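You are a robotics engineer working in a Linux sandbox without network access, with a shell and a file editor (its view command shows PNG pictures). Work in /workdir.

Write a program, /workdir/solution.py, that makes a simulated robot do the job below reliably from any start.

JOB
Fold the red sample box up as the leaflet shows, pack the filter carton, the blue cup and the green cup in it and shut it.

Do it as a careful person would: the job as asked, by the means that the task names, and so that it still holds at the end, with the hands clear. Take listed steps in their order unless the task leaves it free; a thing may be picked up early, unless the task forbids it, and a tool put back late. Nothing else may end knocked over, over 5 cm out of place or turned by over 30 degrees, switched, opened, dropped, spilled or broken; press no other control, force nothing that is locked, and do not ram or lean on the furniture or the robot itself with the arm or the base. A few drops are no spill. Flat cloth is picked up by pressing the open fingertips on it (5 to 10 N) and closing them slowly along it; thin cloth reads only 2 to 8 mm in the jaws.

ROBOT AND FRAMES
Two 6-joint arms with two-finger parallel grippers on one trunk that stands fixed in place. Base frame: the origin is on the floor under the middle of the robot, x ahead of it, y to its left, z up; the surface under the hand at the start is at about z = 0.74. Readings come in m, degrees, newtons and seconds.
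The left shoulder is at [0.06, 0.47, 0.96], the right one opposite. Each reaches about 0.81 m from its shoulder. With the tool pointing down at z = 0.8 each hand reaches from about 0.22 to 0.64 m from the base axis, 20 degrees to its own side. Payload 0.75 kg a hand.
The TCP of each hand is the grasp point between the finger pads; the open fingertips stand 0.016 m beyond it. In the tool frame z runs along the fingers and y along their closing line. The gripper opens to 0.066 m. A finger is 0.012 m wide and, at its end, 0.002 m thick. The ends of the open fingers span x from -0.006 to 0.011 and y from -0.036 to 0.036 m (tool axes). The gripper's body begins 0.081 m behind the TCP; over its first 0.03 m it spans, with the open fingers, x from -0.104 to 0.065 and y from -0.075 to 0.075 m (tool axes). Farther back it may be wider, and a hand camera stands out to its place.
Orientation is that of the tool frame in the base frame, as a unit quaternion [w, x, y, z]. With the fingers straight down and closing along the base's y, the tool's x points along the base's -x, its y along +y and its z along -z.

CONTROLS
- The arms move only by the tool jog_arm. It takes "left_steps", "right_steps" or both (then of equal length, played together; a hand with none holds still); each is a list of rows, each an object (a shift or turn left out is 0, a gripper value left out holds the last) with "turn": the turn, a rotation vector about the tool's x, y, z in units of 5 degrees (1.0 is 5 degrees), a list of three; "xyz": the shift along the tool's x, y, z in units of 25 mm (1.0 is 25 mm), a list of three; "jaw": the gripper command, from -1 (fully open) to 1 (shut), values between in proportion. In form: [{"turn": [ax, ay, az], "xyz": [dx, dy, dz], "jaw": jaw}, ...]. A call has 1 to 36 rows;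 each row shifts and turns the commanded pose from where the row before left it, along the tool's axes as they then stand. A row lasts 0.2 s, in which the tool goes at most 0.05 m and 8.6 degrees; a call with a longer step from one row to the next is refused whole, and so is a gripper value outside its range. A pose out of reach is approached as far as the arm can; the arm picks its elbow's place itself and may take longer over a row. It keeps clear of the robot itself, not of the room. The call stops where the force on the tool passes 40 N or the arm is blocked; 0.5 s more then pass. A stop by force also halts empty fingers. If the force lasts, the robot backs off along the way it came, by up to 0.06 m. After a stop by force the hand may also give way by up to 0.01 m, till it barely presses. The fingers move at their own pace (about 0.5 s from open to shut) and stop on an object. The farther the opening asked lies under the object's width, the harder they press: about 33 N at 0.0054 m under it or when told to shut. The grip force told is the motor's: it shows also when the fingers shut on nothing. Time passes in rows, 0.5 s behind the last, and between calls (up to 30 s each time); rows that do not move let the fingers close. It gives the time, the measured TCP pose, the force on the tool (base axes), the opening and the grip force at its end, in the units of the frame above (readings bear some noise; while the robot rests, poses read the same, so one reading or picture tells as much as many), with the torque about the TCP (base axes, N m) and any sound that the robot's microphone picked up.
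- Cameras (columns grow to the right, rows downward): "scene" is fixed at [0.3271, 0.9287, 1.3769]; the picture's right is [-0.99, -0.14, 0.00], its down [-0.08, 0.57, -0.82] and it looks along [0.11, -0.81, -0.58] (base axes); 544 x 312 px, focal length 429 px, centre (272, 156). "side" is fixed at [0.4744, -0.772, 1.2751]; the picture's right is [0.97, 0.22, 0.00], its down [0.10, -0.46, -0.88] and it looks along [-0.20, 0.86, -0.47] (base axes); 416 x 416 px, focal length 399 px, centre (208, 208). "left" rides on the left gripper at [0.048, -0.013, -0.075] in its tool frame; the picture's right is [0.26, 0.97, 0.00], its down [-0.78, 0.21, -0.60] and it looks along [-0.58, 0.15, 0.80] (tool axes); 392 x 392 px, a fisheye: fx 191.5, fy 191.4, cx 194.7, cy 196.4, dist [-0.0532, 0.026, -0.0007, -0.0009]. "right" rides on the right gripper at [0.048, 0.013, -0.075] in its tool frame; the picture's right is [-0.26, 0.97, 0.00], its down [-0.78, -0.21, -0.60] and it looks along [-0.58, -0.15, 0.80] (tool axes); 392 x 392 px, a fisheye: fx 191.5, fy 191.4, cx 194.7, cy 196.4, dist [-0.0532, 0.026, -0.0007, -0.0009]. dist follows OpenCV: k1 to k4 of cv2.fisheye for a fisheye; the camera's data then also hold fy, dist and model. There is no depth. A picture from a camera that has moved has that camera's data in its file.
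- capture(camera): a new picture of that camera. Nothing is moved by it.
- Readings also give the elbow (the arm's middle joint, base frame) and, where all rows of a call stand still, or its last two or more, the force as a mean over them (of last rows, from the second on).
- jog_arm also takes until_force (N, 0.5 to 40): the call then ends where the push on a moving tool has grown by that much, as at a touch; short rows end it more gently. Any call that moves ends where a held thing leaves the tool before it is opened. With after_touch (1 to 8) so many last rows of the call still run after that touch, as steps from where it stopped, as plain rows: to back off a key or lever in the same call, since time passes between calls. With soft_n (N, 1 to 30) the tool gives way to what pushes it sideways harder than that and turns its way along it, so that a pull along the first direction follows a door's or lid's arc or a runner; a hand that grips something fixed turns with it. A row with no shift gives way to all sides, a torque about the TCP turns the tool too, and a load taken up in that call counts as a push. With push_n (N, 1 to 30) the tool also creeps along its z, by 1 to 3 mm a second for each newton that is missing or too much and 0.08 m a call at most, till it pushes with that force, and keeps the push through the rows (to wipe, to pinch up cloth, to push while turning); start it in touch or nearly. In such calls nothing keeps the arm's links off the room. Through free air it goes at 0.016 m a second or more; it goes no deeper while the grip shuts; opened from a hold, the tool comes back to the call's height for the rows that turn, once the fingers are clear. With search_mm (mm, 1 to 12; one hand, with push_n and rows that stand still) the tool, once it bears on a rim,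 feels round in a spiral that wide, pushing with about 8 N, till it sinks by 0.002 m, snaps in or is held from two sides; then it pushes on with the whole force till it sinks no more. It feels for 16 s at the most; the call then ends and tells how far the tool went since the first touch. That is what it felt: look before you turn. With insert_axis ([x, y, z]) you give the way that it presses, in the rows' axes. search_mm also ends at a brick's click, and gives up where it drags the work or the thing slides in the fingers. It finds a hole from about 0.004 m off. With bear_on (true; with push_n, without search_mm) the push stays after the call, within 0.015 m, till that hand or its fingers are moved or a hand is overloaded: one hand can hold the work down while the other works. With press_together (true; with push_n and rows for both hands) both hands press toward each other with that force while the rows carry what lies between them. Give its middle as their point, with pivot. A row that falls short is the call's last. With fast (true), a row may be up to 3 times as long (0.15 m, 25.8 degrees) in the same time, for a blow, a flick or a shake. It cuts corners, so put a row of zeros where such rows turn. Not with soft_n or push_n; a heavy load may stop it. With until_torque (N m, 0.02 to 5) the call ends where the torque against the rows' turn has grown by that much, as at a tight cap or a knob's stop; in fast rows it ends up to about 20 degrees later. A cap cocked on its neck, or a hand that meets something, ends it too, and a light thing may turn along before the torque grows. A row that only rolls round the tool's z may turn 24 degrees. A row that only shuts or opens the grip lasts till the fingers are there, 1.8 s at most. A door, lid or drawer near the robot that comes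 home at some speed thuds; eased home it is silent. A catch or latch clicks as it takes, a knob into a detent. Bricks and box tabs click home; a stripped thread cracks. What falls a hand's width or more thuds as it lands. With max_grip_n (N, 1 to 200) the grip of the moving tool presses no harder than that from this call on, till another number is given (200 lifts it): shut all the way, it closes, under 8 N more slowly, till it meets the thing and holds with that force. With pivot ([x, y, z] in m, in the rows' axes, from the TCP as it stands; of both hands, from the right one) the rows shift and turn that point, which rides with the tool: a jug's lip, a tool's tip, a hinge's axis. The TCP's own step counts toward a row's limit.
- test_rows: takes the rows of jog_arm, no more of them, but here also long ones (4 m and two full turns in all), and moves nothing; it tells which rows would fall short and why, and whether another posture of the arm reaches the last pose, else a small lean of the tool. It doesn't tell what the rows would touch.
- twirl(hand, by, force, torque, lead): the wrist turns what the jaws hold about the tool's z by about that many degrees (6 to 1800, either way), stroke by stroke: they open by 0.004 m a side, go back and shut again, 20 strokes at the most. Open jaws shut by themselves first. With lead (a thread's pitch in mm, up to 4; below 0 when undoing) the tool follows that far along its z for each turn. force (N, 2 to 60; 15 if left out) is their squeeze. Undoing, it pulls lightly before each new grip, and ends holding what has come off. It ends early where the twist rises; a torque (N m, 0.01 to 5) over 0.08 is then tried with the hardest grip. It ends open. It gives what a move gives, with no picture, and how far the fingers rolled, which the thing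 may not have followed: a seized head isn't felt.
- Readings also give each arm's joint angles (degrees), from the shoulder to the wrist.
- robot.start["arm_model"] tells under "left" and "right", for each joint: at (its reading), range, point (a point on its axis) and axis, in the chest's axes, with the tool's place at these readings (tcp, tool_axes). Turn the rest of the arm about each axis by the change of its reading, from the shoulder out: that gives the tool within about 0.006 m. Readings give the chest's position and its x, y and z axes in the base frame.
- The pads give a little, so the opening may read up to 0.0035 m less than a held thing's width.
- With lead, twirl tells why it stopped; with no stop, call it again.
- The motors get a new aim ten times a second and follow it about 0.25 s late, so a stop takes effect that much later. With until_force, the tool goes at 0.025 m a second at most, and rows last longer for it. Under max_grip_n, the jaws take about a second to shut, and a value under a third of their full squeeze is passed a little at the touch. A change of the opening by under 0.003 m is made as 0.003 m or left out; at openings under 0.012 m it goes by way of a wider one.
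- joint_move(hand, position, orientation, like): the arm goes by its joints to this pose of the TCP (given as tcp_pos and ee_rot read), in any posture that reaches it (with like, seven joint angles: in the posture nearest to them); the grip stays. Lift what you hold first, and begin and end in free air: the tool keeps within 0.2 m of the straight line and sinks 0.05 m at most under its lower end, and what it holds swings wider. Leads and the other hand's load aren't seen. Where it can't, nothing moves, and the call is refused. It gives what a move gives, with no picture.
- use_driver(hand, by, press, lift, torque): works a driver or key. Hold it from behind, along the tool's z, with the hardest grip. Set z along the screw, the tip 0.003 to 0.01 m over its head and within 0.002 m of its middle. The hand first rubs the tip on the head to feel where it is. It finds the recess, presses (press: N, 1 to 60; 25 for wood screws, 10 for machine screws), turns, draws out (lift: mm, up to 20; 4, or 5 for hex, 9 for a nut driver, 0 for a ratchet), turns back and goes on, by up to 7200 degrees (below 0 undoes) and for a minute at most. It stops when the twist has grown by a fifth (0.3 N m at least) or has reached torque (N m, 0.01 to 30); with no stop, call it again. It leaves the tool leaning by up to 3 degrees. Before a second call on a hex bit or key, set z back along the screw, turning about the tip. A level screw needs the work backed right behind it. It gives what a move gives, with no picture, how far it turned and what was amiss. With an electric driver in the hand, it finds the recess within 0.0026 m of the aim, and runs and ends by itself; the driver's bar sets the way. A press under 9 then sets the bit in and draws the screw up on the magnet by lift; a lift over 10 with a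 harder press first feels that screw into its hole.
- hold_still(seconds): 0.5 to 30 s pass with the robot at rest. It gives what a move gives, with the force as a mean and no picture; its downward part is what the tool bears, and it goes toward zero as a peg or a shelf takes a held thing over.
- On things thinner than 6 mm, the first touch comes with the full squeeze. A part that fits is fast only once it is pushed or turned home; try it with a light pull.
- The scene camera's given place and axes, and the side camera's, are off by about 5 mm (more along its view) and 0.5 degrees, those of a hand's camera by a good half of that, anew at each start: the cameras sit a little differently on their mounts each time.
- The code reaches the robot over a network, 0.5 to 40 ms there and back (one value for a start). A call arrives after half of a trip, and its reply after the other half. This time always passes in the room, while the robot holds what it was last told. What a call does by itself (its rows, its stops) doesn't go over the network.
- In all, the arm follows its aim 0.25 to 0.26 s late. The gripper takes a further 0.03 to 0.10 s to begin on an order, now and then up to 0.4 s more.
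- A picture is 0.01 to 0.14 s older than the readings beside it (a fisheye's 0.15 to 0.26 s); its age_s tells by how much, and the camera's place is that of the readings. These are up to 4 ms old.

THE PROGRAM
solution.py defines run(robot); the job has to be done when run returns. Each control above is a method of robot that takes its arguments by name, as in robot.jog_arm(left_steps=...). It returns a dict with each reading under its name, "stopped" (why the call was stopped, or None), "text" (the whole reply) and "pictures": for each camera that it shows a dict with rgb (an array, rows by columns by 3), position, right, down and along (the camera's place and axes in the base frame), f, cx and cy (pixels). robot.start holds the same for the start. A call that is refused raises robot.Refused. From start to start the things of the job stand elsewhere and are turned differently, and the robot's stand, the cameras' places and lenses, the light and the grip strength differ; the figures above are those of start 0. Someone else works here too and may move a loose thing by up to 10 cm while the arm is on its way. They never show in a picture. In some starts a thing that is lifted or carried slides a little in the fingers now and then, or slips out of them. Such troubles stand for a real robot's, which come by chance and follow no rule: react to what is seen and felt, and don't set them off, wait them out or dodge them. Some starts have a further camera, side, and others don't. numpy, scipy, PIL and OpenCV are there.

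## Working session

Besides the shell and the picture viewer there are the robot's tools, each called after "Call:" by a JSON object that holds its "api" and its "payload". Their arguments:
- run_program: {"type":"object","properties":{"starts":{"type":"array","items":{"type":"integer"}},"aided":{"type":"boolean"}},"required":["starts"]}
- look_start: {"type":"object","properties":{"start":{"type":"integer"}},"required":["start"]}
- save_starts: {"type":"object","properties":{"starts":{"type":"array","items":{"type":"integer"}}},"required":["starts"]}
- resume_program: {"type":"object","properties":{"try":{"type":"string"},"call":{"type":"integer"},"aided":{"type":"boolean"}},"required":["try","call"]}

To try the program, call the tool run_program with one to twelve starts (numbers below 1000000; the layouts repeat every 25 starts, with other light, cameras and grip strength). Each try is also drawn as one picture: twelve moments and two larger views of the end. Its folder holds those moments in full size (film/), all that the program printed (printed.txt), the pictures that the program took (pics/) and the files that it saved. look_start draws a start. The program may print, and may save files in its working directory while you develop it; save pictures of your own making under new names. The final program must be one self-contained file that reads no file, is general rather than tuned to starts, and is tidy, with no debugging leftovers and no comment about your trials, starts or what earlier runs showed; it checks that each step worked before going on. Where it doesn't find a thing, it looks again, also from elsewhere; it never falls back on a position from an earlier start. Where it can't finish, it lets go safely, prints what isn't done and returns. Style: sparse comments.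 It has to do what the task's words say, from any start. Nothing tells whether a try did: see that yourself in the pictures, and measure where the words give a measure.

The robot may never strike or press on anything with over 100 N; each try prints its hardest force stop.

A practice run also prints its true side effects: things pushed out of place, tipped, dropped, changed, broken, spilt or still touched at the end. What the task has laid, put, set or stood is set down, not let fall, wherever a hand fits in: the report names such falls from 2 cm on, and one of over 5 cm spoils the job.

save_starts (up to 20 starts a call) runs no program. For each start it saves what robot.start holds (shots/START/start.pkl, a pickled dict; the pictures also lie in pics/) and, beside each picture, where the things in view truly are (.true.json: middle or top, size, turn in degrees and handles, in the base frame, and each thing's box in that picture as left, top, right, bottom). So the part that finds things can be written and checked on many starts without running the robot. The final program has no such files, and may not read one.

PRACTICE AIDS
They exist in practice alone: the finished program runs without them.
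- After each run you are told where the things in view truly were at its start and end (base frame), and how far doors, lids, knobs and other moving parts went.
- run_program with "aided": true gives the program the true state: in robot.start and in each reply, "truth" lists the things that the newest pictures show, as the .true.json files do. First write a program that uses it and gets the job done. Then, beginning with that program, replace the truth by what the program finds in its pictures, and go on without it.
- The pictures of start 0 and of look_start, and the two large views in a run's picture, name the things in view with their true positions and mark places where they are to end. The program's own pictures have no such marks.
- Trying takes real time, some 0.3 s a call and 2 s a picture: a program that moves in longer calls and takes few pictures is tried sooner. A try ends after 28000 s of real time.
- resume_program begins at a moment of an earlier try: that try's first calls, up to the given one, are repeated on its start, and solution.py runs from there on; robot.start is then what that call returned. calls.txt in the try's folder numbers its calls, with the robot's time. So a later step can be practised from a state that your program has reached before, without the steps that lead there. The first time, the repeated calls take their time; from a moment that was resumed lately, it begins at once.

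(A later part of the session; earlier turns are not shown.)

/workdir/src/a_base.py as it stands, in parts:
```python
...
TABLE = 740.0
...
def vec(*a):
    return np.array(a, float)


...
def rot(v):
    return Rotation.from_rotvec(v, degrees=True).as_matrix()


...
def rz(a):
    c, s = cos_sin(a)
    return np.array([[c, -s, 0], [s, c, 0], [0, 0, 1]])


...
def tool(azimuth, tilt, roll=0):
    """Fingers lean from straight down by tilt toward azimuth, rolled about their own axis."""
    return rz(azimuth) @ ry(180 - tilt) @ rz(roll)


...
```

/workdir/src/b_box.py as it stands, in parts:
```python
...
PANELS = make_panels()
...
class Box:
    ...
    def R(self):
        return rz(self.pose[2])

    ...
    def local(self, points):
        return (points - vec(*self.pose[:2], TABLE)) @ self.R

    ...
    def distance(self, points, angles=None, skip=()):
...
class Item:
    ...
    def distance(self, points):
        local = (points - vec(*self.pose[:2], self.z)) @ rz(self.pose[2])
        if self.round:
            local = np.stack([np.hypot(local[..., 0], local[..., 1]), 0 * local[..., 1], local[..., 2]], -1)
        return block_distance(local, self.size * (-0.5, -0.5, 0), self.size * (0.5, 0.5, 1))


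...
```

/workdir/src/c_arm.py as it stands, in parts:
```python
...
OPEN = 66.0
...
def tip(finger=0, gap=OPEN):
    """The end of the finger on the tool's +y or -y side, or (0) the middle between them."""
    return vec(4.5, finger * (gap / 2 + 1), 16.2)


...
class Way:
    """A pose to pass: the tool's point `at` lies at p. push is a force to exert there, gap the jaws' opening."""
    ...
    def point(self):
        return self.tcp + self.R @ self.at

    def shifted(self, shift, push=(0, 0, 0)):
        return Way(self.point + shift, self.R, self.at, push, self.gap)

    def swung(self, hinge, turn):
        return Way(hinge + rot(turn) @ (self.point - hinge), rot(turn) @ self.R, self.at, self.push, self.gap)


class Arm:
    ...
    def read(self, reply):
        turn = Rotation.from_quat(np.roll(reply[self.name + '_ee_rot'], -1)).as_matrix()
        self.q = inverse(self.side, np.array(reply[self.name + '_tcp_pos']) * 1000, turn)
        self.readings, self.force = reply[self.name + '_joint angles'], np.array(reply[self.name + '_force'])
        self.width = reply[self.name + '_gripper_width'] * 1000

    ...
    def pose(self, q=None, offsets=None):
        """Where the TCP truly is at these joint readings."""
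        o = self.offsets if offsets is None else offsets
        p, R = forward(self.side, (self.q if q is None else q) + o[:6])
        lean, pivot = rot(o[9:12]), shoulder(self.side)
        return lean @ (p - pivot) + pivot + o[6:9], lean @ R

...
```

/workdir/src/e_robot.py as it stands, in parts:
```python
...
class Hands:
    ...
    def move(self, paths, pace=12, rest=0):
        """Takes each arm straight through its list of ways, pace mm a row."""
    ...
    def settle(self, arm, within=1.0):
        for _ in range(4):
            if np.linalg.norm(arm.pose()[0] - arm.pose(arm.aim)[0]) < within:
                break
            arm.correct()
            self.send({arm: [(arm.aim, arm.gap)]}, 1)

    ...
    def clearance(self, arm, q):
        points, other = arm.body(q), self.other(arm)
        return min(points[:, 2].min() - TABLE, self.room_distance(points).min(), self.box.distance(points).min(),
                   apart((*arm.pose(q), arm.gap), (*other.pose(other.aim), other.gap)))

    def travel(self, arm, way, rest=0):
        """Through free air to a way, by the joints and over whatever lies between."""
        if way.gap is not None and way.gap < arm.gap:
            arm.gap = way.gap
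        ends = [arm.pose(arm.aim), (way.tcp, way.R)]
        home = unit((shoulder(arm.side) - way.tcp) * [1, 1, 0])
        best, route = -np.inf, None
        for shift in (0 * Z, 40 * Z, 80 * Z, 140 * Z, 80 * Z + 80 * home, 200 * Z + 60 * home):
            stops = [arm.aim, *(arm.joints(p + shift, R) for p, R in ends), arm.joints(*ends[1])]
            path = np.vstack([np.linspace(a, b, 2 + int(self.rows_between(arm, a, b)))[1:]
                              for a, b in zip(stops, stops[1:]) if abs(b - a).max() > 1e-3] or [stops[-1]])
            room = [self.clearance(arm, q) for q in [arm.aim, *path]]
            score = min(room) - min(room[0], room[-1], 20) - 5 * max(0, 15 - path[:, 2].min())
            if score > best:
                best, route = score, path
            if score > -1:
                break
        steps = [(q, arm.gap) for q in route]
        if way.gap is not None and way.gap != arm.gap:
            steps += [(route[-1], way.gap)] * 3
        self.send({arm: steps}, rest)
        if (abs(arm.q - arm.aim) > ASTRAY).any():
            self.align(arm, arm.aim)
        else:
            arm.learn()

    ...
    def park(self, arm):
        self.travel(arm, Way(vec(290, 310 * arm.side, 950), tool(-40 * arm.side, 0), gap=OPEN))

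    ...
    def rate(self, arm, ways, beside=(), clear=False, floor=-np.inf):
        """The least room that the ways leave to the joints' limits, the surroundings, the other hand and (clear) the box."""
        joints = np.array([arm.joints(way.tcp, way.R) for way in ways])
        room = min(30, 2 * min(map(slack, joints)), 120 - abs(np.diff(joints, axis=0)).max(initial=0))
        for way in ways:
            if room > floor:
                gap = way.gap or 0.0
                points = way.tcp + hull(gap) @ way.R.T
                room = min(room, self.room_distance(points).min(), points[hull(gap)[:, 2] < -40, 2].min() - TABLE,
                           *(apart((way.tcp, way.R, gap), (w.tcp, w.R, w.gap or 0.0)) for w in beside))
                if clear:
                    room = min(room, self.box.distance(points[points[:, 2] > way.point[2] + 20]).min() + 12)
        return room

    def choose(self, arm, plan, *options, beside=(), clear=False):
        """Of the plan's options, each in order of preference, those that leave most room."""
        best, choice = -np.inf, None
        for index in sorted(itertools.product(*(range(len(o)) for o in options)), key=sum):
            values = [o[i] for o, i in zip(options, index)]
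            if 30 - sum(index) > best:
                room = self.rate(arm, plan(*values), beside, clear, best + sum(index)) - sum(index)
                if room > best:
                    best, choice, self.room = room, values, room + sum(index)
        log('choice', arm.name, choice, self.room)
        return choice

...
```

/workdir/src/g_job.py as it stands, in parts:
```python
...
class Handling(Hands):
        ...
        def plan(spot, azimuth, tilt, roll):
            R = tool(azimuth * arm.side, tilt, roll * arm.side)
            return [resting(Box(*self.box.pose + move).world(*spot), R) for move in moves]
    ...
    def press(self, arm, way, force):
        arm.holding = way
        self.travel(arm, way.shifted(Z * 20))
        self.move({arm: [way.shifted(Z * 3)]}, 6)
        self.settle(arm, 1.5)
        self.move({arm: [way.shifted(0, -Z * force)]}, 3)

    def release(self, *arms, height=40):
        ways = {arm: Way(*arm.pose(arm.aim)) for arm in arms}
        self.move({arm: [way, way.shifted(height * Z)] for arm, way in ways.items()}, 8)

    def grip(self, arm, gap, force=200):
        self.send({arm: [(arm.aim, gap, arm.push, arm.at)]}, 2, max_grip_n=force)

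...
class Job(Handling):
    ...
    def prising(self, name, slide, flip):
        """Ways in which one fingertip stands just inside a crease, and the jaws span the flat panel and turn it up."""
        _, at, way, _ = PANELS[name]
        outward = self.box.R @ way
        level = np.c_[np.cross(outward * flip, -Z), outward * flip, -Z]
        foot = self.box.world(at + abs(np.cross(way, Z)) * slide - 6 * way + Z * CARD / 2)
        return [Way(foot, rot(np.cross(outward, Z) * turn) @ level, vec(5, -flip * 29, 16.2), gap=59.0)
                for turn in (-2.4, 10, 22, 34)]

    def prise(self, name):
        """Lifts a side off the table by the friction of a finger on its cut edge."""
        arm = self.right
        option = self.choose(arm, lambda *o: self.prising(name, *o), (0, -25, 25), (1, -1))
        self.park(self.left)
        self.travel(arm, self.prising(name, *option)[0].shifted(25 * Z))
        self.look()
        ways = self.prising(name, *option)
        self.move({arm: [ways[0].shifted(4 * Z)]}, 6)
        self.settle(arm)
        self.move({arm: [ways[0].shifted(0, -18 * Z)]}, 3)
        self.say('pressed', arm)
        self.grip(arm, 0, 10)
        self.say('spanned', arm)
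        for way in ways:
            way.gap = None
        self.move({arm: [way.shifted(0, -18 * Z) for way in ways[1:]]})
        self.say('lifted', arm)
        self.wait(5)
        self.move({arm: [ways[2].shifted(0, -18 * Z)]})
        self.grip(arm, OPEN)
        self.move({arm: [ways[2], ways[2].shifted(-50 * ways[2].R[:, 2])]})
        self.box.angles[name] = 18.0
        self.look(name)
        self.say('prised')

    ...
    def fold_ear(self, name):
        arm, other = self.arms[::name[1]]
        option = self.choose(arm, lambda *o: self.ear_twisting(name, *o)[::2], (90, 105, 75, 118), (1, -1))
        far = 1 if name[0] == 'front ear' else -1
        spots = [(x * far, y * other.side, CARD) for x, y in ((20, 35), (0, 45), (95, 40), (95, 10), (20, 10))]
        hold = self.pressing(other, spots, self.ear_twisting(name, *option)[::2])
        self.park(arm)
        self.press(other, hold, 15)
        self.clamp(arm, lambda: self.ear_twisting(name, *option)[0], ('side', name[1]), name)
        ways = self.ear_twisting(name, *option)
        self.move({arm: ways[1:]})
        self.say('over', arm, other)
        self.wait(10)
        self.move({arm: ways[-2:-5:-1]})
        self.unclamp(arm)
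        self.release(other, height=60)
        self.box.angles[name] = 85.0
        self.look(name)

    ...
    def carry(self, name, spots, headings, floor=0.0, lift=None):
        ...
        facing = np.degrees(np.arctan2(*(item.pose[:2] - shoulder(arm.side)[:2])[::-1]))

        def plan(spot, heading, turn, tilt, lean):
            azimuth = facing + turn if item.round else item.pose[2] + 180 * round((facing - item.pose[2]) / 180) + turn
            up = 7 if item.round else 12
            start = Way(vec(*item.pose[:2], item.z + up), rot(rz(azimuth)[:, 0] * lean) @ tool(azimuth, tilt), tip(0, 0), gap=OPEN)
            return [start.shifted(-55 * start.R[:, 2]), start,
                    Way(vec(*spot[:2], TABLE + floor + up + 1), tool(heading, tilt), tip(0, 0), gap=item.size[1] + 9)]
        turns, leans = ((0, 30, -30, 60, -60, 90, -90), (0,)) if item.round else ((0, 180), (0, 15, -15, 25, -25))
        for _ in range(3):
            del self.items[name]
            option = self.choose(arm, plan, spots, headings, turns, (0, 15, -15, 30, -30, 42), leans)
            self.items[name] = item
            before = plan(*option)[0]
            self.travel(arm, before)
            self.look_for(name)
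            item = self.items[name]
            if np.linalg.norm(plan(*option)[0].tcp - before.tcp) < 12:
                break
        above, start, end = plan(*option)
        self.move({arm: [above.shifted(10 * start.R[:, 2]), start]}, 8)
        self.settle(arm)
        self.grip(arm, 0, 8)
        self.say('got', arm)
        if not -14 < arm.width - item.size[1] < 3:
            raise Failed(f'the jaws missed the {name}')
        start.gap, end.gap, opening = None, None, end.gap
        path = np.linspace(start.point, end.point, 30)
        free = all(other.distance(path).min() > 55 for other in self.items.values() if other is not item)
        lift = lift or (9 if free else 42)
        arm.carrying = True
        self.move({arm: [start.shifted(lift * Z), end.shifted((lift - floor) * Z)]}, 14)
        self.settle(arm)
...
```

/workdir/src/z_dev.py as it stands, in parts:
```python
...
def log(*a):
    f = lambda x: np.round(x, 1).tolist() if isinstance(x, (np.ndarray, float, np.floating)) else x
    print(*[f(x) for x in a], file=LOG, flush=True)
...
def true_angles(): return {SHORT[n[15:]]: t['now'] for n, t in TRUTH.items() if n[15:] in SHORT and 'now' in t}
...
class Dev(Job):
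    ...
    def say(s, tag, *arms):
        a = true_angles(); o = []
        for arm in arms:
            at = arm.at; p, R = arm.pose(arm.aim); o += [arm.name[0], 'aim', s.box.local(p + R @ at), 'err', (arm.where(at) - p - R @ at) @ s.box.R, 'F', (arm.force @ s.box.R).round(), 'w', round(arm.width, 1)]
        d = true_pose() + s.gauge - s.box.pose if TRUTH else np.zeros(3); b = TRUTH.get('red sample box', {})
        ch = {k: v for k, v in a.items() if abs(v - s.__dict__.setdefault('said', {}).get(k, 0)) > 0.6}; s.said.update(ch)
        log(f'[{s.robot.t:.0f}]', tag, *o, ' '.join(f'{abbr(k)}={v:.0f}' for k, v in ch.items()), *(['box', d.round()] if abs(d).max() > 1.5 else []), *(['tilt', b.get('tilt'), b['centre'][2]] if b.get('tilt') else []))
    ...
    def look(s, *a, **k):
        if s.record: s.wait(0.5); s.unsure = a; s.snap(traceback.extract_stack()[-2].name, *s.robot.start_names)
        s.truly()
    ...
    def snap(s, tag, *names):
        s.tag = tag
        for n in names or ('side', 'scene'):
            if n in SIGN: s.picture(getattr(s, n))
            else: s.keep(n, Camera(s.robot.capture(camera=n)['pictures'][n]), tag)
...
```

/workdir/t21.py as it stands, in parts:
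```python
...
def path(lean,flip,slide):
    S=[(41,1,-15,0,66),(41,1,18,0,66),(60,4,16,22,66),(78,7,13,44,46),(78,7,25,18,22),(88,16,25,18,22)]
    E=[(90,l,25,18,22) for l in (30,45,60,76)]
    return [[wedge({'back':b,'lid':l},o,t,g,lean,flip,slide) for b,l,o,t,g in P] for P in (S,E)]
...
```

```bash
cd /workdir && python3 - <<'E'
p='src/e_robot.py'; s=open(p).read()
s=s.replace('''            room = [self.clearance(arm, q) for q in [arm.aim, *path]]
            score = min(room) - min(room[0], room[-1], 20) - 5 * max(0, 15 - path[:, 2].min())
''','''            room = np.array([self.clearance(arm, q) for q in [arm.aim, *path]])
            places = np.array([arm.pose(q)[0] for q in [arm.aim, *path]])
            need = np.minimum(*(room[end] + np.linalg.norm(places - places[end], axis=1) / 4 for end in (0, -1)))
            score = (room - np.minimum(need, 22)).min() - 5 * max(0, 15 - path[:, 2].min())
''').replace("            if score > -1:\n","            if score > -2:\n")
s=s.replace("room = min(room, self.box.distance(points[points[:, 2] > way.point[2] + 20]).min() + 12)","room = min(room, 2 * self.box.distance(points[points[:, 2] > way.point[2] + 15]).min())")
s=s.replace('''        steps = [(q, arm.gap) for q in route]
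''','''        if best < -2: log('TIGHT', arm.name, best)
        steps = [(q, arm.gap) for q in route]
''')
open(p,'w').write(s)
p='src/g_job.py'; s=open(p).read()
s=s.replace('''        self.travel(arm, way.shifted(Z * 20))
        self.move({arm: [way.shifted(Z * 3)]}, 6)
''','''        self.travel(arm, way.shifted(Z * (65 if way.point[2] < TABLE + 20 else 25)))
        self.move({arm: [way.shifted(Z * 3)]}, 10)
''')
s=s.replace("for x, y in ((20, 35), (0, 45), (95, 40), (95, 10), (20, 10))]","for x, y in ((0, 20), (10, 0), (110, 10), (110, 50))]")
open(p,'w').write(s)
E
cat > x10.py <<'E'
class Test(Dev):
    record = False
    def test(s, stage):
        arm = s.right; s.look()
        for name, force, press in VARIANTS:
            option = s.choose(arm, lambda *o: s.prising(name, *o), (0, -25, 25), (1, -1)); s.park(s.left)
            s.travel(arm, s.prising(name, *option)[0].shifted(25 * Z)); s.look(); w = s.prising(name, *option)[0]
            s.move({arm: [w.shifted(4 * Z)]}, 6); s.settle(arm); s.move({arm: [w.shifted(0, -press * Z)]}, 3)
            s.grip(arm, 0, force); s.say('spanned', arm); w.gap = None; s.snap('0', 'right')
            axis = np.cross(s.box.R @ PANELS[name][2], Z)
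            for a in (3, 6, 9, 12, 16, 20, 25, 30, 36):
                s.move({arm: [w.swung(w.point, axis * a).shifted(0, -press * Z)]}); p, R = arm.pose()
                s.say(a, arm); log('      tips', *[s.box.local(p + R @ vec(5, f * arm.width / 2, 16.2))[1:] for f in (1, -1)], s.robot.last['right_gripper_force'])
                if a in (9, 16, 36): s.snap(str(a), 'right')
            s.grip(arm, OPEN); s.release(arm); s.say('off')
VARIANTS = [(('side', 1), 10, 18), (('side', -1), 18, 20)]
E
./mk x10.py 063_start1 4
```

```text
runs/063_start1 MARK 4 98
```

Call:
{"api": "resume_program", "payload": {"try": "063_start1", "call": 98, "aided": true}}

```text
start 1: the program ran to its end; ended at 218 s after 45 calls; force stops 0; side effects: none; picture: runs/064_start1/film.png
truly, at the start (base frame, m): red sample box middle [0.368, -0.151, 0.741], turned -58.0 degrees; filter carton middle [0.369, 0.102, 0.755], turned -177.0 degrees; red sample box inside top [0.369, -0.15, 0.743], turned -58.0 degrees; blue cup middle [0.602, -0.297, 0.756], turned -9.0 degrees; green cup middle [0.466, -0.361, 0.754], turned -52.0 degrees; red sample box left side middle [0.307, -0.052, 0.741], turned to 0.0 degrees (shut 90.0, open 0.0); red sample box left back ear middle [0.382, -0.006, 0.741], turned to 0.0 degrees (shut 90.0, open 0.0); red sample box left front ear middle [0.23, -0.099, 0.741], turned to -0.0 degrees (shut 90.0, open 0.0); red sample box right front ear middle [0.352, -0.297, 0.741], turned to -0.0 degrees (shut 90.0, open 0.0); red sample box right side middle [0.429, -0.25, 0.741], turned to 0.0 degrees (shut 90.0, open 0.0); red sample box left lid wing middle [0.462, 0.03, 0.741], turned to 0.0 degrees (shut 90.0, open 0.0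); red sample box back wall middle [0.443, -0.104, 0.741], turned to -0.0 degrees (shut 90.0, open 0.0); red sample box front wall middle [0.292, -0.198, 0.741], turned to -0.0 degrees (shut 90.0, open 0.0); red sample box wall top middle [0.268, -0.212, 0.741], turned to -0.0 degrees (shut 90.0, open 0.0); red sample box right back ear middle [0.504, -0.204, 0.741], turned to 0.0 degrees (shut 90.0, open 0.0); red sample box inner wall middle [0.245, -0.227, 0.741], turned to -0.0 degrees (shut 90.0, open 0.0)
truly, at the end (base frame, m): red sample box middle [0.338, -0.127, 0.741], turned -88.0 degrees; filter carton middle [0.338, 0.301, 0.755], turned 180.0 degrees; red sample box inside top [0.34, -0.127, 0.743], turned -88.0 degrees; blue cup middle [0.405, -0.508, 0.756], turned 24.0 degrees; green cup middle [0.318, -0.489, 0.754], turned -66.0 degrees; red sample box right side middle [0.342, -0.243, 0.747], turned to 14.1 degrees (shut 90.0, open 0.0); red sample box right front ear middle [0.252, -0.246, 0.748], turned to 0.3 degrees (shut 90.0, open 0.0); red sample box right back ear middle [0.43, -0.24, 0.748], turned to 0.2 degrees (shut 90.0, open 0.0); red sample box front wall middle [0.25, -0.13, 0.742], turned to 0.4 degrees (shut 90.0, open 0.0); red sample box back wall middle [0.427, -0.125, 0.741], turned to 0.0 degrees (shut 90.0, open 0.0); red sample box wall top middle [0.222, -0.131, 0.742], turned to -0.1 degrees (shut 90.0, open 0.0); red sample box inner wall middle [0.194, -0.132, 0.742], turned to -0.0 degrees (shut 90.0, open 0.0); red sample box right lid wing middle [0.517, -0.227, 0.742], turned to 0.1 degrees (shut 90.0, open 0.0); red sample box lid middle [0.51, -0.122, 0.741], turned to -0.0 degrees (shut 90.0, open 0.0);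 red sample box left side middle [0.334, -0.011, 0.744], turned to 5.5 degrees (shut 90.0, open 0.0); red sample box left front ear middle [0.245, -0.015, 0.744], turned to 0.0 degrees (shut 90.0, open 0.0)
truly, parts that move: red sample box left side turns from 90 (shut) to 0 (open) degrees: 0 at the start, 0 to 22.8 on the way, 5.5 at the end; red sample box left back ear turns from 90 (shut) to 0 (open) degrees: 0 at the start, 0 to 0.2 on the way, 0.2 at the end; red sample box left front ear turns from 90 (shut) to 0 (open) degrees: -0 at the start, -0 to 0.1 on the way, 0 at the end; red sample box right front ear turns from 90 (shut) to 0 (open) degrees: -0 at the start, -0 to 0.4 on the way, 0.3 at the end; red sample box right side turns from 90 (shut) to 0 (open) degrees: 0 at the start, 0 to 37.4 on the way, 14.1 at the end; red sample box left lid wing turns from 90 (shut) to 0 (open) degrees: 0 at the start, 0 to 0.1 on the way, 0.1 at the end; red sample box back wall turns from 90 (shut) to 0 (open) degrees: -0 at the start, -0 to 0.1 on the way, 0 at the end; red sample box front wall turns from 90 (shut) to 0 (open) degrees: -0 at the start, -0 to 0.5 on the way, 0.4 at the end
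```

```bash
cd /workdir && W=230 ./L | paste - - | sed 's/aim \[[^]]*\]//' | head -70; python3 show.py right
```

```text
== 064_start1	choice right [0, 1] 22.7
[175] spanned r  err [-0.4, -1.3, -0.3] F [-3.0, -7.0, 24.0] w 54.2 	[175] 3 r aim [-0.0, 85.2, 3.0] err [-0.5, -1.1, -0.5] F [7.0, 10.0, 11.0] w 54.2 sL=4
      tips [140.2, 2.8] [86.0, 2.5] 8.6	[176] 6 r  err [-0.4, -1.2, -0.5] F [8.0, 12.0, 9.0] w 54.1 sL=7
      tips [139.9, 5.8] [85.9, 2.7] 8.2	[177] 9 r  err [-0.5, -1.2, -0.5] F [7.0, 11.0, 10.0] w 54.0 sL=10
      tips [139.7, 8.6] [86.0, 2.7] 7.3	[178] 12 r  err [-0.5, -1.2, -0.6] F [7.0, 9.0, 10.0] w 53.8 sL=14
      tips [139.1, 11.8] [86.0, 2.8] 9.2	[179] 16 r  err [-0.4, -1.4, -0.6] F [6.0, 7.0, 11.0] w 53.5 sL=18
      tips [138.1, 15.2] [86.0, 2.9] 8.2	[179] 20 r  err [-0.5, -1.2, -0.6] F [6.0, 7.0, 12.0] w 53.2 sL=23
      tips [137.1, 19.0] [86.3, 3.2] 8.3	[181] 25 r  err [-1.0, -4.3, -3.2] F [4.0, 4.0, 8.0] w 39.2 sL=5
      tips [125.9, 18.1] [89.6, 3.4] 0.1	[182] 30 r  err [-1.5, -6.7, -7.2] F [4.0, 4.0, 5.0] w 22.8  box [-1.0, 5.0, -1.0]
      tips [114.6, 13.9] [94.2, 3.7] 0.2	[183] 36 r  err [-4.6, -8.9, -13.2] F [5.0, 5.0, -3.0] w 0.0  box [-2.0, 7.0, -1.0]
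      tips [100.9, 5.2] [100.9, 5.2] 21.0	[187] off  box [1.0, -7.0, 0.0]
choice right [0, 1] 30	[204] spanned r  err [-1.2, 0.1, -0.1] F [-3.0, -1.0, 23.0] w 53.0 
[205] 3 r  err [-1.5, -0.1, -0.1] F [-7.0, -6.0, 23.0] w 53.0 sR=4	      tips [-140.8, 3.4] [-87.8, 2.9] 15.4
[206] 6 r  err [-1.6, 0.6, -0.1] F [-8.0, -5.0, 22.0] w 52.9 sR=7	      tips [-139.9, 6.1] [-87.1, 3.0] 16.0
[207] 9 r  err [-1.1, 0.4, -0.4] F [-9.0, -6.0, 24.0] w 52.7 sR=10	      tips [-139.8, 8.8] [-87.5, 2.9] 16.0
[208] 12 r  err [-1.2, 0.1, -0.7] F [-7.0, -7.0, 24.0] w 52.0 sR=14	      tips [-139.4, 11.4] [-88.1, 2.8] 16.4
[209] 16 r  err [-1.0, -0.7, -0.4] F [-8.0, -9.0, 24.0] w 49.9 sR=18	      tips [-138.2, 15.7] [-89.8, 3.6] 11.8
[210] 20 r  err [-0.9, -2.9, -1.6] F [-9.0, -8.0, 22.0] w 46.8 sR=21	      tips [-137.9, 17.7] [-93.4, 3.2] 15.8
[211] 25 r  err [-0.9, -2.9, -1.9] F [-7.0, -8.0, 21.0] w 46.6 sR=26	      tips [-136.2, 21.8] [-93.4, 3.4] 16.3
[212] 30 r  err [-0.9, -2.8, -2.1] F [-6.0, -7.0, 20.0] w 46.4 sR=31	      tips [-134.1, 25.3] [-93.1, 3.6] 15.8
[213] 36 r  err [-1.0, -3.6, -2.2] F [-5.0, -7.0, 19.0] w 45.0 sR=37	      tips [-131.3, 30.0] [-94.2, 4.5] 16.8
[218] off sR=14 box [3.0, 8.0, 0.0]	END 143 217.9 real 32
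```

View /workdir/v/a.png

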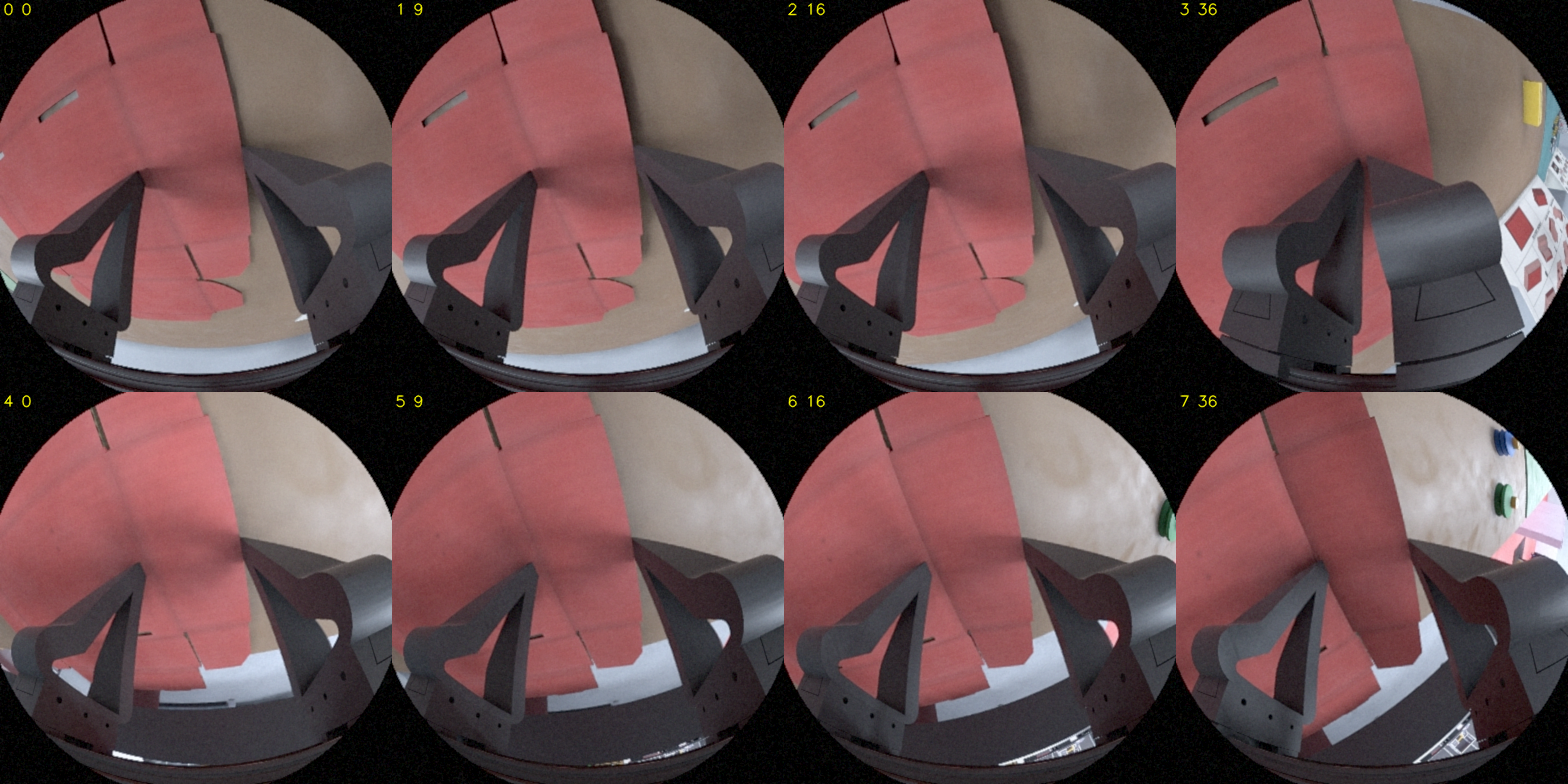

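```bash
cd /workdir && python3 - <<'E'
p='src/g_job.py'; s=open(p).read()
s=s.replace("for turn in (-2.4, 10, 22, 34)]","for turn in (-2.4, 10, 22, 37)]").replace("self.grip(arm, 0, 10)","self.grip(arm, 0, 17)")
s=s.replace("-18 * Z)]}, 3)\n        self.say('pressed'","-20 * Z)]}, 3)\n        self.say('pressed'").replace("way.shifted(0, -18 * Z) for way in ways[1:]","way.shifted(0, -20 * Z) for way in ways[1:]")
s=s.replace('''        self.move({arm: [ways[2].shifted(0, -18 * Z)]})
        self.grip(arm, OPEN)
        self.move({arm: [ways[2], ways[2].shifted(-50 * ways[2].R[:, 2])]})
''','''        self.move({arm: [ways[2].shifted(0, -20 * Z), ways[2]]})
        self.grip(arm, 60)
        self.move({arm: [ways[2].shifted(-50 * ways[2].R[:, 2])]})
''')
open(p,'w').write(s)
E
./go 18
```

```text
(no output)
```

Call:
{"api": "run_program", "payload": {"starts": [7,10,15], "aided": true}}

```text
start 7: the program ran to its end; ended at 288 s after 207 calls; force stops 0; side effects: none; picture: runs/065_start7/film.png
truly, at the start (base frame, m): red sample box middle [0.358, -0.106, 0.741], turned -98.0 degrees; filter carton middle [0.352, 0.176, 0.755], turned -148.0 degrees; red sample box inside top [0.359, -0.106, 0.743], turned -98.0 degrees; blue cup middle [0.311, -0.347, 0.756], turned -165.0 degrees; green cup middle [0.459, -0.377, 0.754], turned 50.0 degrees; red sample box left side middle [0.375, 0.009, 0.741], turned to 0.0 degrees (shut 90.0, open 0.0); red sample box left front ear middle [0.286, 0.022, 0.741], turned to -0.0 degrees (shut 90.0, open 0.0); red sample box left back ear middle [0.462, -0.004, 0.741], turned to 0.0 degrees (shut 90.0, open 0.0); red sample box front wall middle [0.27, -0.093, 0.741], turned to -0.0 degrees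 (shut 90.0, open 0.0); red sample box wall top middle [0.242, -0.089, 0.741], turned to -0.0 degrees (shut 90.0, open 0.0); red sample box back wall middle [0.445, -0.119, 0.741], turned to -0.0 degrees (shut 90.0, open 0.0); red sample box inner wall middle [0.215, -0.085, 0.741], turned to -0.0 degrees (shut 90.0, open 0.0); red sample box left lid wing middle [0.546, -0.028, 0.741], turned to 0.0 degrees (shut 90.0, open 0.0); red sample box lid middle [0.528, -0.132, 0.741], turned to -0.0 degrees (shut 90.0, open 0.0); red sample box right side middle [0.34, -0.221, 0.741], turned to 0.0 degrees (shut 90.0, open 0.0); red sample box right front ear middle [0.251, -0.208, 0.741], turned to -0.0 degrees (shut 90.0, open 0.0)
truly, at the end (base frame, m): red sample box middle [0.343, -0.14, 0.742], turned -92.0 degrees; filter carton middle [0.342, 0.296, 0.755], turned -180.0 degrees; red sample box inside top [0.345, -0.14, 0.743], turned -92.0 degrees; blue cup middle [0.408, -0.515, 0.756], turned 169.0 degrees; green cup middle [0.322, -0.493, 0.754], turned 37.0 degrees; red sample box right front ear middle [0.25, -0.253, 0.742], turned to 0.2 degrees (shut 90.0, open 0.0); red sample box right side middle [0.34, -0.256, 0.742], turned to 0.0 degrees (shut 90.0, open 0.0); red sample box right back ear middle [0.428, -0.258, 0.742], turned to 0.2 degrees (shut 90.0, open 0.0); red sample box front wall middle [0.254, -0.137, 0.742], turned to 0.1 degrees (shut 90.0, open 0.0); red sample box wall top middle [0.227, -0.137, 0.742], turned to -0.0 degrees (shut 90.0, open 0.0); red sample box inner wall middle [0.199, -0.136, 0.742], turned to -0.0 degrees (shut 90.0, open 0.0); red sample box back wall middle [0.432, -0.142, 0.742], turned to -0.0 degrees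 (shut 90.0, open 0.0); red sample box right lid wing middle [0.515, -0.249, 0.742], turned to 0.0 degrees (shut 90.0, open 0.0); box leaflet middle [0.616, 0.305, 0.873], turned -101.0 degrees; red sample box lid middle [0.515, -0.144, 0.742], turned to -0.0 degrees (shut 90.0, open 0.0); red sample box left front ear middle [0.256, -0.021, 0.742], turned to 0.2 degrees (shut 90.0, open 0.0)
truly, parts that move: red sample box left side turns from 90 (shut) to 0 (open) degrees: 0 at the start, -0.1 to 0.3 on the way, 0.1 at the end; red sample box left front ear turns from 90 (shut) to 0 (open) degrees: -0 at the start, -0 to 0.2 on the way, 0.2 at the end; red sample box left back ear turns from 90 (shut) to 0 (open) degrees: 0 at the start, 0 to 0.4 on the way, 0.4 at the end; red sample box front wall turns from 90 (shut) to 0 (open) degrees: -0 at the start, -0 to 0.1 on the way, 0.1 at the end; red sample box wall top turns from 90 (shut) to 0 (open) degrees: -0 at the start, -0 to -0 on the way, -0 at the end; red sample box back wall turns from 90 (shut) to 0 (open) degrees: -0 at the start, -0 to 0.1 on the way, -0 at the end; red sample box inner wall turns from 90 (shut) to 0 (open) degrees: -0 at the start, -0 to -0 on the way, -0 at the end; red sample box left lid wing turns from 90 (shut) to 0 (open) degrees: 0 at the start, 0 to 0.1 on the way, 0.1 at the end

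start 10: the program ran to its end; ended at 201 s after 139 calls; force stops 1, the hardest at 40 N; side effects: none; picture: runs/065_start10/film.png
truly, at the start (base frame, m): red sample box middle [0.333, -0.099, 0.741], turned -103.0 degrees; filter carton middle [0.437, 0.104, 0.755], turned -87.0 degrees; red sample box inside top [0.335, -0.099, 0.743], turned -103.0 degrees; blue cup middle [0.299, -0.312, 0.756], turned -31.0 degrees; green cup middle [0.478, -0.443, 0.754], turned -33.0 degrees; red sample box left front ear middle [0.272, 0.035, 0.741], turned to -0.0 degrees (shut 90.0, open 0.0); red sample box front wall middle [0.246, -0.079, 0.741], turned to -0.0 degrees (shut 90.0, open 0.0); red sample box left side middle [0.359, 0.014, 0.741], turned to 0.0 degrees (shut 90.0, open 0.0); red sample box wall top middle [0.219, -0.072, 0.741], turned to -0.0 degrees (shut 90.0, open 0.0); red sample box inner wall middle [0.193, -0.066, 0.741], turned to -0.0 degrees (shut 90.0, open 0.0); red sample box left back ear middle [0.445, -0.006, 0.741], turned to 0.0 degrees (shut 90.0, open 0.0); red sample box back wall middle [0.419, -0.119, 0.741], turned to -0.0 degrees (shut 90.0, open 0.0); red sample box right front ear middle [0.219, -0.191, 0.741], turned to -0.0 degrees (shut 90.0, open 0.0); red sample box right side middle [0.306, -0.212, 0.741], turned to 0.0 degrees (shut 90.0, open 0.0); red sample box left lid wing middle [0.527, -0.037, 0.741], turned to 0.0 degrees (shut 90.0, open 0.0); red sample box right back ear middle [0.392, -0.232, 0.741], turned to 0.0 degrees (shut 90.0, open 0.0)
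truly, at the end (base frame, m): red sample box middle [0.333, -0.099, 0.741], turned -103.0 degrees; filter carton middle [0.425, 0.103, 0.755], turned -88.0 degrees; red sample box inside top [0.335, -0.099, 0.743], turned -103.0 degrees; blue cup middle [0.409, -0.513, 0.756], turned -64.0 degrees; green cup middle [0.318, -0.492, 0.754], turned -38.0 degrees; red sample box right side middle [0.306, -0.212, 0.741], turned to 0.0 degrees (shut 90.0, open 0.0); red sample box right back ear middle [0.392, -0.232, 0.741], turned to 0.0 degrees (shut 90.0, open 0.0); red sample box right front ear middle [0.219, -0.191, 0.741], turned to -0.0 degrees (shut 90.0, open 0.0); red sample box right lid wing middle [0.479, -0.241, 0.741], turned to 0.0 degrees (shut 90.0, open 0.0); red sample box back wall middle [0.419, -0.119, 0.741], turned to -0.0 degrees (shut 90.0, open 0.0); red sample box front wall middle [0.246, -0.079, 0.741], turned to -0.0 degrees (shut 90.0, open 0.0); red sample box wall top middle [0.219, -0.072, 0.741], turned to -0.0 degrees (shut 90.0, open 0.0); red sample box inner wall middle [0.193, -0.066, 0.741], turned to -0.0 degrees (shut 90.0, open 0.0); red sample box lid middle [0.501, -0.138, 0.741], turned to -0.0 degrees (shut 90.0, open 0.0); red sample box left front ear middle [0.272, 0.035, 0.741], turned to -0.0 degrees (shut 90.0, open 0.0); red sample box left side middle [0.359, 0.014, 0.741], turned to 0.0 degrees (shut 90.0, open 0.0)
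truly, parts that move: red sample box left front ear turns from 90 (shut) to 0 (open) degrees: -0 at the start, -0 to -0 on the way, -0 at the end; red sample box front wall turns from 90 (shut) to 0 (open) degrees: -0 at the start, -0 to -0 on the way, -0 at the end; red sample box left side turns from 90 (shut) to 0 (open) degrees: 0 at the start, 0 to 0 on the way, 0 at the end; red sample box wall top turns from 90 (shut) to 0 (open) degrees: -0 at the start, -0 to -0 on the way, -0 at the end; red sample box inner wall turns from 90 (shut) to 0 (open) degrees: -0 at the start, -0 to -0 on the way, -0 at the end; red sample box left back ear turns from 90 (shut) to 0 (open) degrees: 0 at the start, 0 to 0 on the way, 0 at the end; red sample box back wall turns from 90 (shut) to 0 (open) degrees: -0 at the start, -0 to -0 on the way, -0 at the end; red sample box right front ear turns from 90 (shut) to 0 (open) degrees: -0 at the start, -0 to -0 on the way, -0 at the end

start 15: the program ran to its end; ended at 269 s after 184 calls; force stops 0; side effects: none; picture: runs/065_start15/film.png
truly, at the start (base frame, m): red sample box middle [0.324, -0.195, 0.741], turned -88.0 degrees; filter carton middle [0.332, 0.134, 0.755], turned 5.0 degrees; red sample box inside top [0.325, -0.195, 0.743], turned -88.0 degrees; blue cup middle [0.357, -0.458, 0.756], turned 68.0 degrees; green cup middle [0.274, -0.422, 0.754], turned -115.0 degrees; red sample box left side middle [0.321, -0.079, 0.741], turned to 0.0 degrees (shut 90.0, open 0.0); red sample box left front ear middle [0.231, -0.081, 0.741], turned to -0.0 degrees (shut 90.0, open 0.0); red sample box left back ear middle [0.409, -0.077, 0.741], turned to 0.0 degrees (shut 90.0, open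 0.0); red sample box front wall middle [0.235, -0.197, 0.741], turned to -0.0 degrees (shut 90.0, open 0.0); red sample box wall top middle [0.207, -0.198, 0.741], turned to -0.0 degrees (shut 90.0, open 0.0); red sample box inner wall middle [0.18, -0.199, 0.741], turned to -0.0 degrees (shut 90.0, open 0.0); red sample box back wall middle [0.413, -0.193, 0.741], turned to -0.0 degrees (shut 90.0, open 0.0); red sample box left lid wing middle [0.496, -0.085, 0.741], turned to 0.0 degrees (shut 90.0, open 0.0); red sample box right side middle [0.327, -0.311, 0.741], turned to 0.0 degrees (shut 90.0, open 0.0); red sample box right back ear middle [0.415, -0.308, 0.741], turned to 0.0 degrees (shut 90.0, open 0.0); red sample box right front ear middle [0.237, -0.313, 0.741], turned to -0.0 degrees (shut 90.0, open 0.0)
truly, at the end (base frame, m): red sample box middle [0.342, -0.145, 0.742], turned -89.0 degrees; filter carton middle [0.345, 0.298, 0.755], turned 0.0 degrees; red sample box inside top [0.344, -0.145, 0.743], turned -89.0 degrees; blue cup middle [0.357, -0.458, 0.756], turned 68.0 degrees; green cup middle [0.414, -0.514, 0.754], turned -97.0 degrees; red sample box right front ear middle [0.254, -0.262, 0.742], turned to 0.2 degrees (shut 90.0, open 0.0); red sample box right side middle [0.344, -0.261, 0.742], turned to 0.0 degrees (shut 90.0, open 0.0); red sample box right back ear middle [0.432, -0.26, 0.742], turned to 0.2 degrees (shut 90.0, open 0.0); red sample box front wall middle [0.254, -0.146, 0.741], turned to 0.0 degrees (shut 90.0, open 0.0); red sample box wall top middle [0.226, -0.146, 0.742], turned to 0.0 degrees (shut 90.0, open 0.0); red sample box inner wall middle [0.198, -0.147, 0.742], turned to 0.0 degrees (shut 90.0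, open 0.0); red sample box back wall middle [0.431, -0.144, 0.742], turned to 0.0 degrees (shut 90.0, open 0.0); red sample box right lid wing middle [0.519, -0.249, 0.742], turned to 0.1 degrees (shut 90.0, open 0.0); red sample box lid middle [0.515, -0.144, 0.742], turned to -0.0 degrees (shut 90.0, open 0.0); red sample box left front ear middle [0.251, -0.03, 0.742], turned to 0.3 degrees (shut 90.0, open 0.0); red sample box left side middle [0.341, -0.029, 0.742], turned to 0.1 degrees (shut 90.0, open 0.0)
truly, parts that move: red sample box left side turns from 90 (shut) to 0 (open) degrees: 0 at the start, -0.1 to 0.3 on the way, 0.1 at the end; red sample box left front ear turns from 90 (shut) to 0 (open) degrees: -0 at the start, -0 to 0.3 on the way, 0.3 at the end; red sample box left back ear turns from 90 (shut) to 0 (open) degrees: 0 at the start, 0 to 0.4 on the way, 0.4 at the end; red sample box front wall turns from 90 (shut) to 0 (open) degrees: -0 at the start, -0 to 0.2 on the way, 0 at the end; red sample box wall top turns from 90 (shut) to 0 (open) degrees: -0 at the start, -0 to -0 on the way, 0 at the end; red sample box inner wall turns from 90 (shut) to 0 (open) degrees: -0 at the start, -0 to -0 on the way, 0 at the end; red sample box back wall turns from 90 (shut) to 0 (open) degrees: -0 at the start, -0 to 0.1 on the way, 0 at the end; red sample box left lid wing turns from 90 (shut) to 0 (open) degrees: 0 at the start, 0 to 0.1 on the way, 0.1 at the end
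```

```bash
cd /workdir && W=250 ./L | grep -v -E '^(cal|gauge|align)' | sed 's/np.int64//g' | awk '/STEP 0/{p=0} /==/{print} /STEP 2/{p=1} p' | grep -v "^choice right \[(90"
```

```text
== 065_start10
STEP 2 move the filter carton aside
choice left [(340, 300), (0), 0, 0, 25] 30
[136] got l aim [50.6, 214.9, 26.7] err [-3.6, -4.2, -1.3] F [-11.0, 5.0, 15.0] w 43.0 
TROUBLE move the filter carton aside the jaws missed the filter carton
choice left [(340, 300), (0), 0, 0, 25] 30
STOP stopped in row 1 (left hand): the force on the tool passed its limit at 40 N (the readings are from after the stop); the commanded pose is now the mea
TROUBLE move the filter carton aside stopped in row 1 (left hand): the force on the tool passed its limit at 40 N (the readings are from after the stop); the commanded pose is now the measured one
choice left [(340, 300), (0), 0, 0, 15] 30
[188] got l aim [41.6, 212.0, 27.6] err [0.6, 1.0, -1.4] F [7.0, -5.0, 0.0] w 39.4 
TROUBLE move the filter carton aside the jaws missed the filter carton
File "solution.py", line 1461, in test File "solution.py", line 1430, in work File "solution.py", line 1365, in ensure raise Failed(what) <run_path>.Failed: move the filter carton aside
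END 139 200.9 real 78
== 065_start15
== 065_start15
STEP 2 move the filter carton aside
choice left [(340, 300), (0), 0, 0, 0] 30
[109] got l aim [25.5, 328.7, 28.2] err [0.2, -0.4, 0.5] F [4.0, -7.0, 0.0] w 35.3 
[115] down l aim [39.7, 491.6, 13.0] err [0.1, -0.6, -0.4] F [1.0, -2.0, 5.0] w 35.3 
[121] done 
STEP 3 bring the blank within reach
choice left [(0, 110, 3.0), -100, 35, 0] 25.4
[135] dragged l aim [-0.2, 109.8, 6.7] err [0.6, 0.4, -1.0] F [-3.0, -0.0, 6.0] w 0.0 r aim [87.3, -105.5, 4.2] err [5.7, -8.9, 0.5] F [-8.0, -8.0, 14.0] w 0.0  box [4.0, -9.0, 1.0]
[138] done 
STEP 4 fold the left side
choice right [0, 1] 21.3
[154] pressed r aim [-0.0, 85.2, 3.0] err [-0.9, -0.5, 1.3] F [-4.0, -6.0, 26.0] w 58.8 
[160] spanned r aim [-0.0, 85.2, 3.0] err [-0.7, -0.5, 1.3] F [-3.0, -5.0, 26.0] w 56.0 
[162] lifted r aim [-0.0, 85.2, 3.0] err [-4.5, -10.1, -13.8] F [4.0, 3.0, 0.0] w 0.3  box [-1.0, 6.0, 0.0]
[175] prised 
TROUBLE fold the left side the side slipped off the fingertip
choice right [0, 1] 22.7
[198] pressed r aim [0.0, 85.2, 3.0] err [-0.7, -0.3, 1.2] F [1.0, 2.0, 27.0] w 58.8 
[204] spanned r aim [0.0, 85.2, 3.0] err [-0.5, -0.8, 1.2] F [0.0, 1.0, 27.0] w 56.3 
[206] lifted r aim [-0.0, 85.2, 3.0] err [-5.5, -9.5, -13.4] F [4.0, 4.0, -1.0] w 0.0  box [0.0, 5.0, 0.0]
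[218] prised 
TROUBLE fold the left side the side slipped off the fingertip
choice right [0, 1] 23.5
[238] pressed r aim [-0.0, 85.2, 3.0] err [-0.5, -1.5, 1.3] F [0.0, 0.0, 26.0] w 58.8 
[244] spanned r aim [-0.0, 85.2, 3.0] err [-0.4, -1.0, 1.3] F [1.0, 2.0, 27.0] w 56.3 
[246] lifted r aim [-0.0, 85.2, 3.0] err [-5.3, -9.0, -13.8] F [4.0, 5.0, -1.0] w 0.0  box [-1.0, 4.0, 1.0]
[258] prised 
TROUBLE fold the left side the side slipped off the fingertip
File "solution.py", line 1461, in test File "solution.py", line 1430, in work File "solution.py", line 1365, in ensure raise Failed(what) <run_path>.Failed: fold the left side
END 184 269.3 real 113
== 065_start7
== 065_start7
STEP 2 move the filter carton aside
choice left [(340, 300), (0), 0, 0, 0] 30
[125] got l aim [-42.3, 281.2, 28.2] err [1.1, 0.3, 1.5] F [-1.0, 0.0, 1.0] w 35.6 
[132] down l aim [-72.9, 396.6, 13.0] err [-0.5, -1.3, -0.0] F [2.0, -1.0, 10.0] w 35.6 
[138] done 
STEP 3 bring the blank within reach
choice left [(0, 110, 3.0), -50, 15, 0] 30
[151] dragged l aim [-1.6, 109.2, 4.0] err [2.8, 1.4, 0.8] F [11.0, -9.0, 7.0] w 0.0 r aim [87.5, -106.9, 3.9] err [3.8, -5.7, 1.0] F [8.0, -1.0, 5.0] w 0.0  box [7.0, -1.0, -1.0]
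[154] done 
STEP 4 fold the left side
choice right [0, 1] 18.2
[171] pressed r aim [-0.0, 85.2, 3.0] err [-0.1, -0.3, 0.7] F [-4.0, -8.0, 25.0] w 59.8 
[177] spanned r aim [-0.0, 85.2, 3.0] err [0.2, -1.3, 0.9] F [-4.0, -9.0, 27.0] w 55.8 
[180] lifted r aim [0.0, 85.2, 3.0] err [-4.5, -10.1, -12.4] F [3.0, 5.0, -0.0] w 0.0  box [-1.0, 3.0, 0.0]
[192] prised 
TROUBLE fold the left side the side slipped off the fingertip
choice right [0, 1] 20.1
[213] pressed r aim [0.0, 85.2, 3.0] err [-0.8, -0.4, 0.8] F [-4.0, -9.0, 27.0] w 59.0 
[219] spanned r aim [0.0, 85.2, 3.0] err [-0.7, -1.3, 0.8] F [-6.0, -10.0, 28.0] w 55.8 
[221] lifted r aim [0.0, 85.2, 3.0] err [-2.6, -7.1, -10.6] F [6.0, 7.0, -6.0] w 12.2  box [0.0, 5.0, 0.0]
[232] prised 
TROUBLE fold the left side the side slipped off the fingertip
choice right [0, 1] 20.6
[256] pressed r aim [0.0, 85.2, 3.0] err [-0.6, -0.5, 1.0] F [-9.0, -16.0, 27.0] w 59.0 
[262] spanned r aim [0.0, 85.2, 3.0] err [-0.5, -0.1, 1.1] F [-7.0, -12.0, 27.0] w 55.1 
[265] lifted r aim [0.0, 85.2, 3.0] err [-3.7, -8.4, -13.0] F [5.0, 5.0, -2.0] w 0.0  box [0.0, 4.0, 0.0]
[276] prised 
TROUBLE fold the left side the side slipped off the fingertip
File "solution.py", line 1461, in test File "solution.py", line 1430, in work File "solution.py", line 1365, in ensure raise Failed(what) <run_path>.Failed: fold the left side
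END 207 287.9 real 122
```

```bash
cd /workdir && python3 - <<'E'
p='src/g_job.py'; s=open(p).read()
s=s.replace('''            up = 7 if item.round else 12
            start = Way(vec(*item.pose[:2], item.z + up), rot(rz(azimuth)[:, 0] * lean) @ tool(azimuth, tilt), tip(0, 0), gap=OPEN)
            return [start.shifted(-55 * start.R[:, 2]), start,
                    Way(vec(*spot[:2], TABLE + floor + up + 1), tool(heading, tilt), tip(0, 0), gap=item.size[1] + 9)]
''','''            up, R = 7 if item.round else 10 + abs(lean) / 3, rot(X * lean) @ tool(0, tilt)
            start = Way(vec(*item.pose[:2], item.z + up), rz(azimuth) @ R, tip(0, 0), gap=min(item.size[1] + 22, OPEN))
            return [start.shifted(-55 * start.R[:, 2]), start,
                    Way(vec(*spot[:2], TABLE + floor + up + 1), rz(heading) @ R, tip(0, 0), gap=item.size[1] + 9 + abs(lean) / 3)]
''')
s=s.replace("(0, 15, -15, 25, -25))","(0, 12, -12, 22, -22))").replace("if not -14 < arm.width - item.size[1] < 3:","if not -14 < arm.width - item.size[1] < 3 + abs(option[-1]) / 3:")
s=s.replace("(0, 15, -15, 30, -30, 42), leans)","(0, 15, -15, 30, -30, 42), leans, enough=15)")
open(p,'w').write(s)
p='src/e_robot.py'; s=open(p).read()
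s=s.replace("beside=(), clear=False):\n        \"\"\"Of the","beside=(), clear=False, enough=30):\n        \"\"\"Of the").replace("if 30 - sum(index) > best:","if enough - sum(index) > best:")
s=s.replace("room = self.rate(arm, plan(*values), beside, clear, best + sum(index)) - sum(index)","room = min(enough, self.rate(arm, plan(*values), beside, clear, best + sum(index))) - sum(index)")
open(p,'w').write(s)
E
cat > x10.py <<'E'
class Test(Dev):
    record = False
    def test(s, stage):
        arm = s.right; s.look()
        for name, force, press in VARIANTS:
            option = s.choose(arm, lambda *o: s.prising(name, *o), (0, -25, 25), (1, -1)); s.park(s.left)
            s.travel(arm, s.prising(name, *option)[0].shifted(25 * Z)); s.look(); w = s.prising(name, *option)[0]
            axis = np.cross(s.box.R @ PANELS[name][2], Z)
            def tips():
                p, R = arm.pose(); return [s.box.local(p + R @ vec(5, f * option[1] * arm.width / 2, 16.2))[1:].round(2).tolist() for f in (-1, 1)]
            s.move({arm: [w.shifted(4 * Z)]}, 6); s.settle(arm)
            for a in (2, 0, -1, -2, -3, -4, -2, -1):
                s.move({arm: [w.swung(w.point, axis * a).shifted(0, -press * Z)]}, 3); log('probe', a, *tips())
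            s.grip(arm, 0, force); s.say('spanned', arm); w.gap = None; s.snap('0', 'right')
            for a in (1, 3, 6, 9, 12, 16, 20, 28, 38):
                s.move({arm: [w.swung(w.point, axis * a).shifted(0, -press * Z)]})
                log('  ', a, *tips(), arm.width, s.robot.last['right_gripper_force'], true_angles()[name])
            s.grip(arm, OPEN); s.release(arm); s.say('off')
VARIANTS = [(('side', 1), 13, 20), (('side', -1), 13, 20)]
E
./mk x10.py 065_start15 4
```

```text
runs/065_start15 MARK 4 81
```

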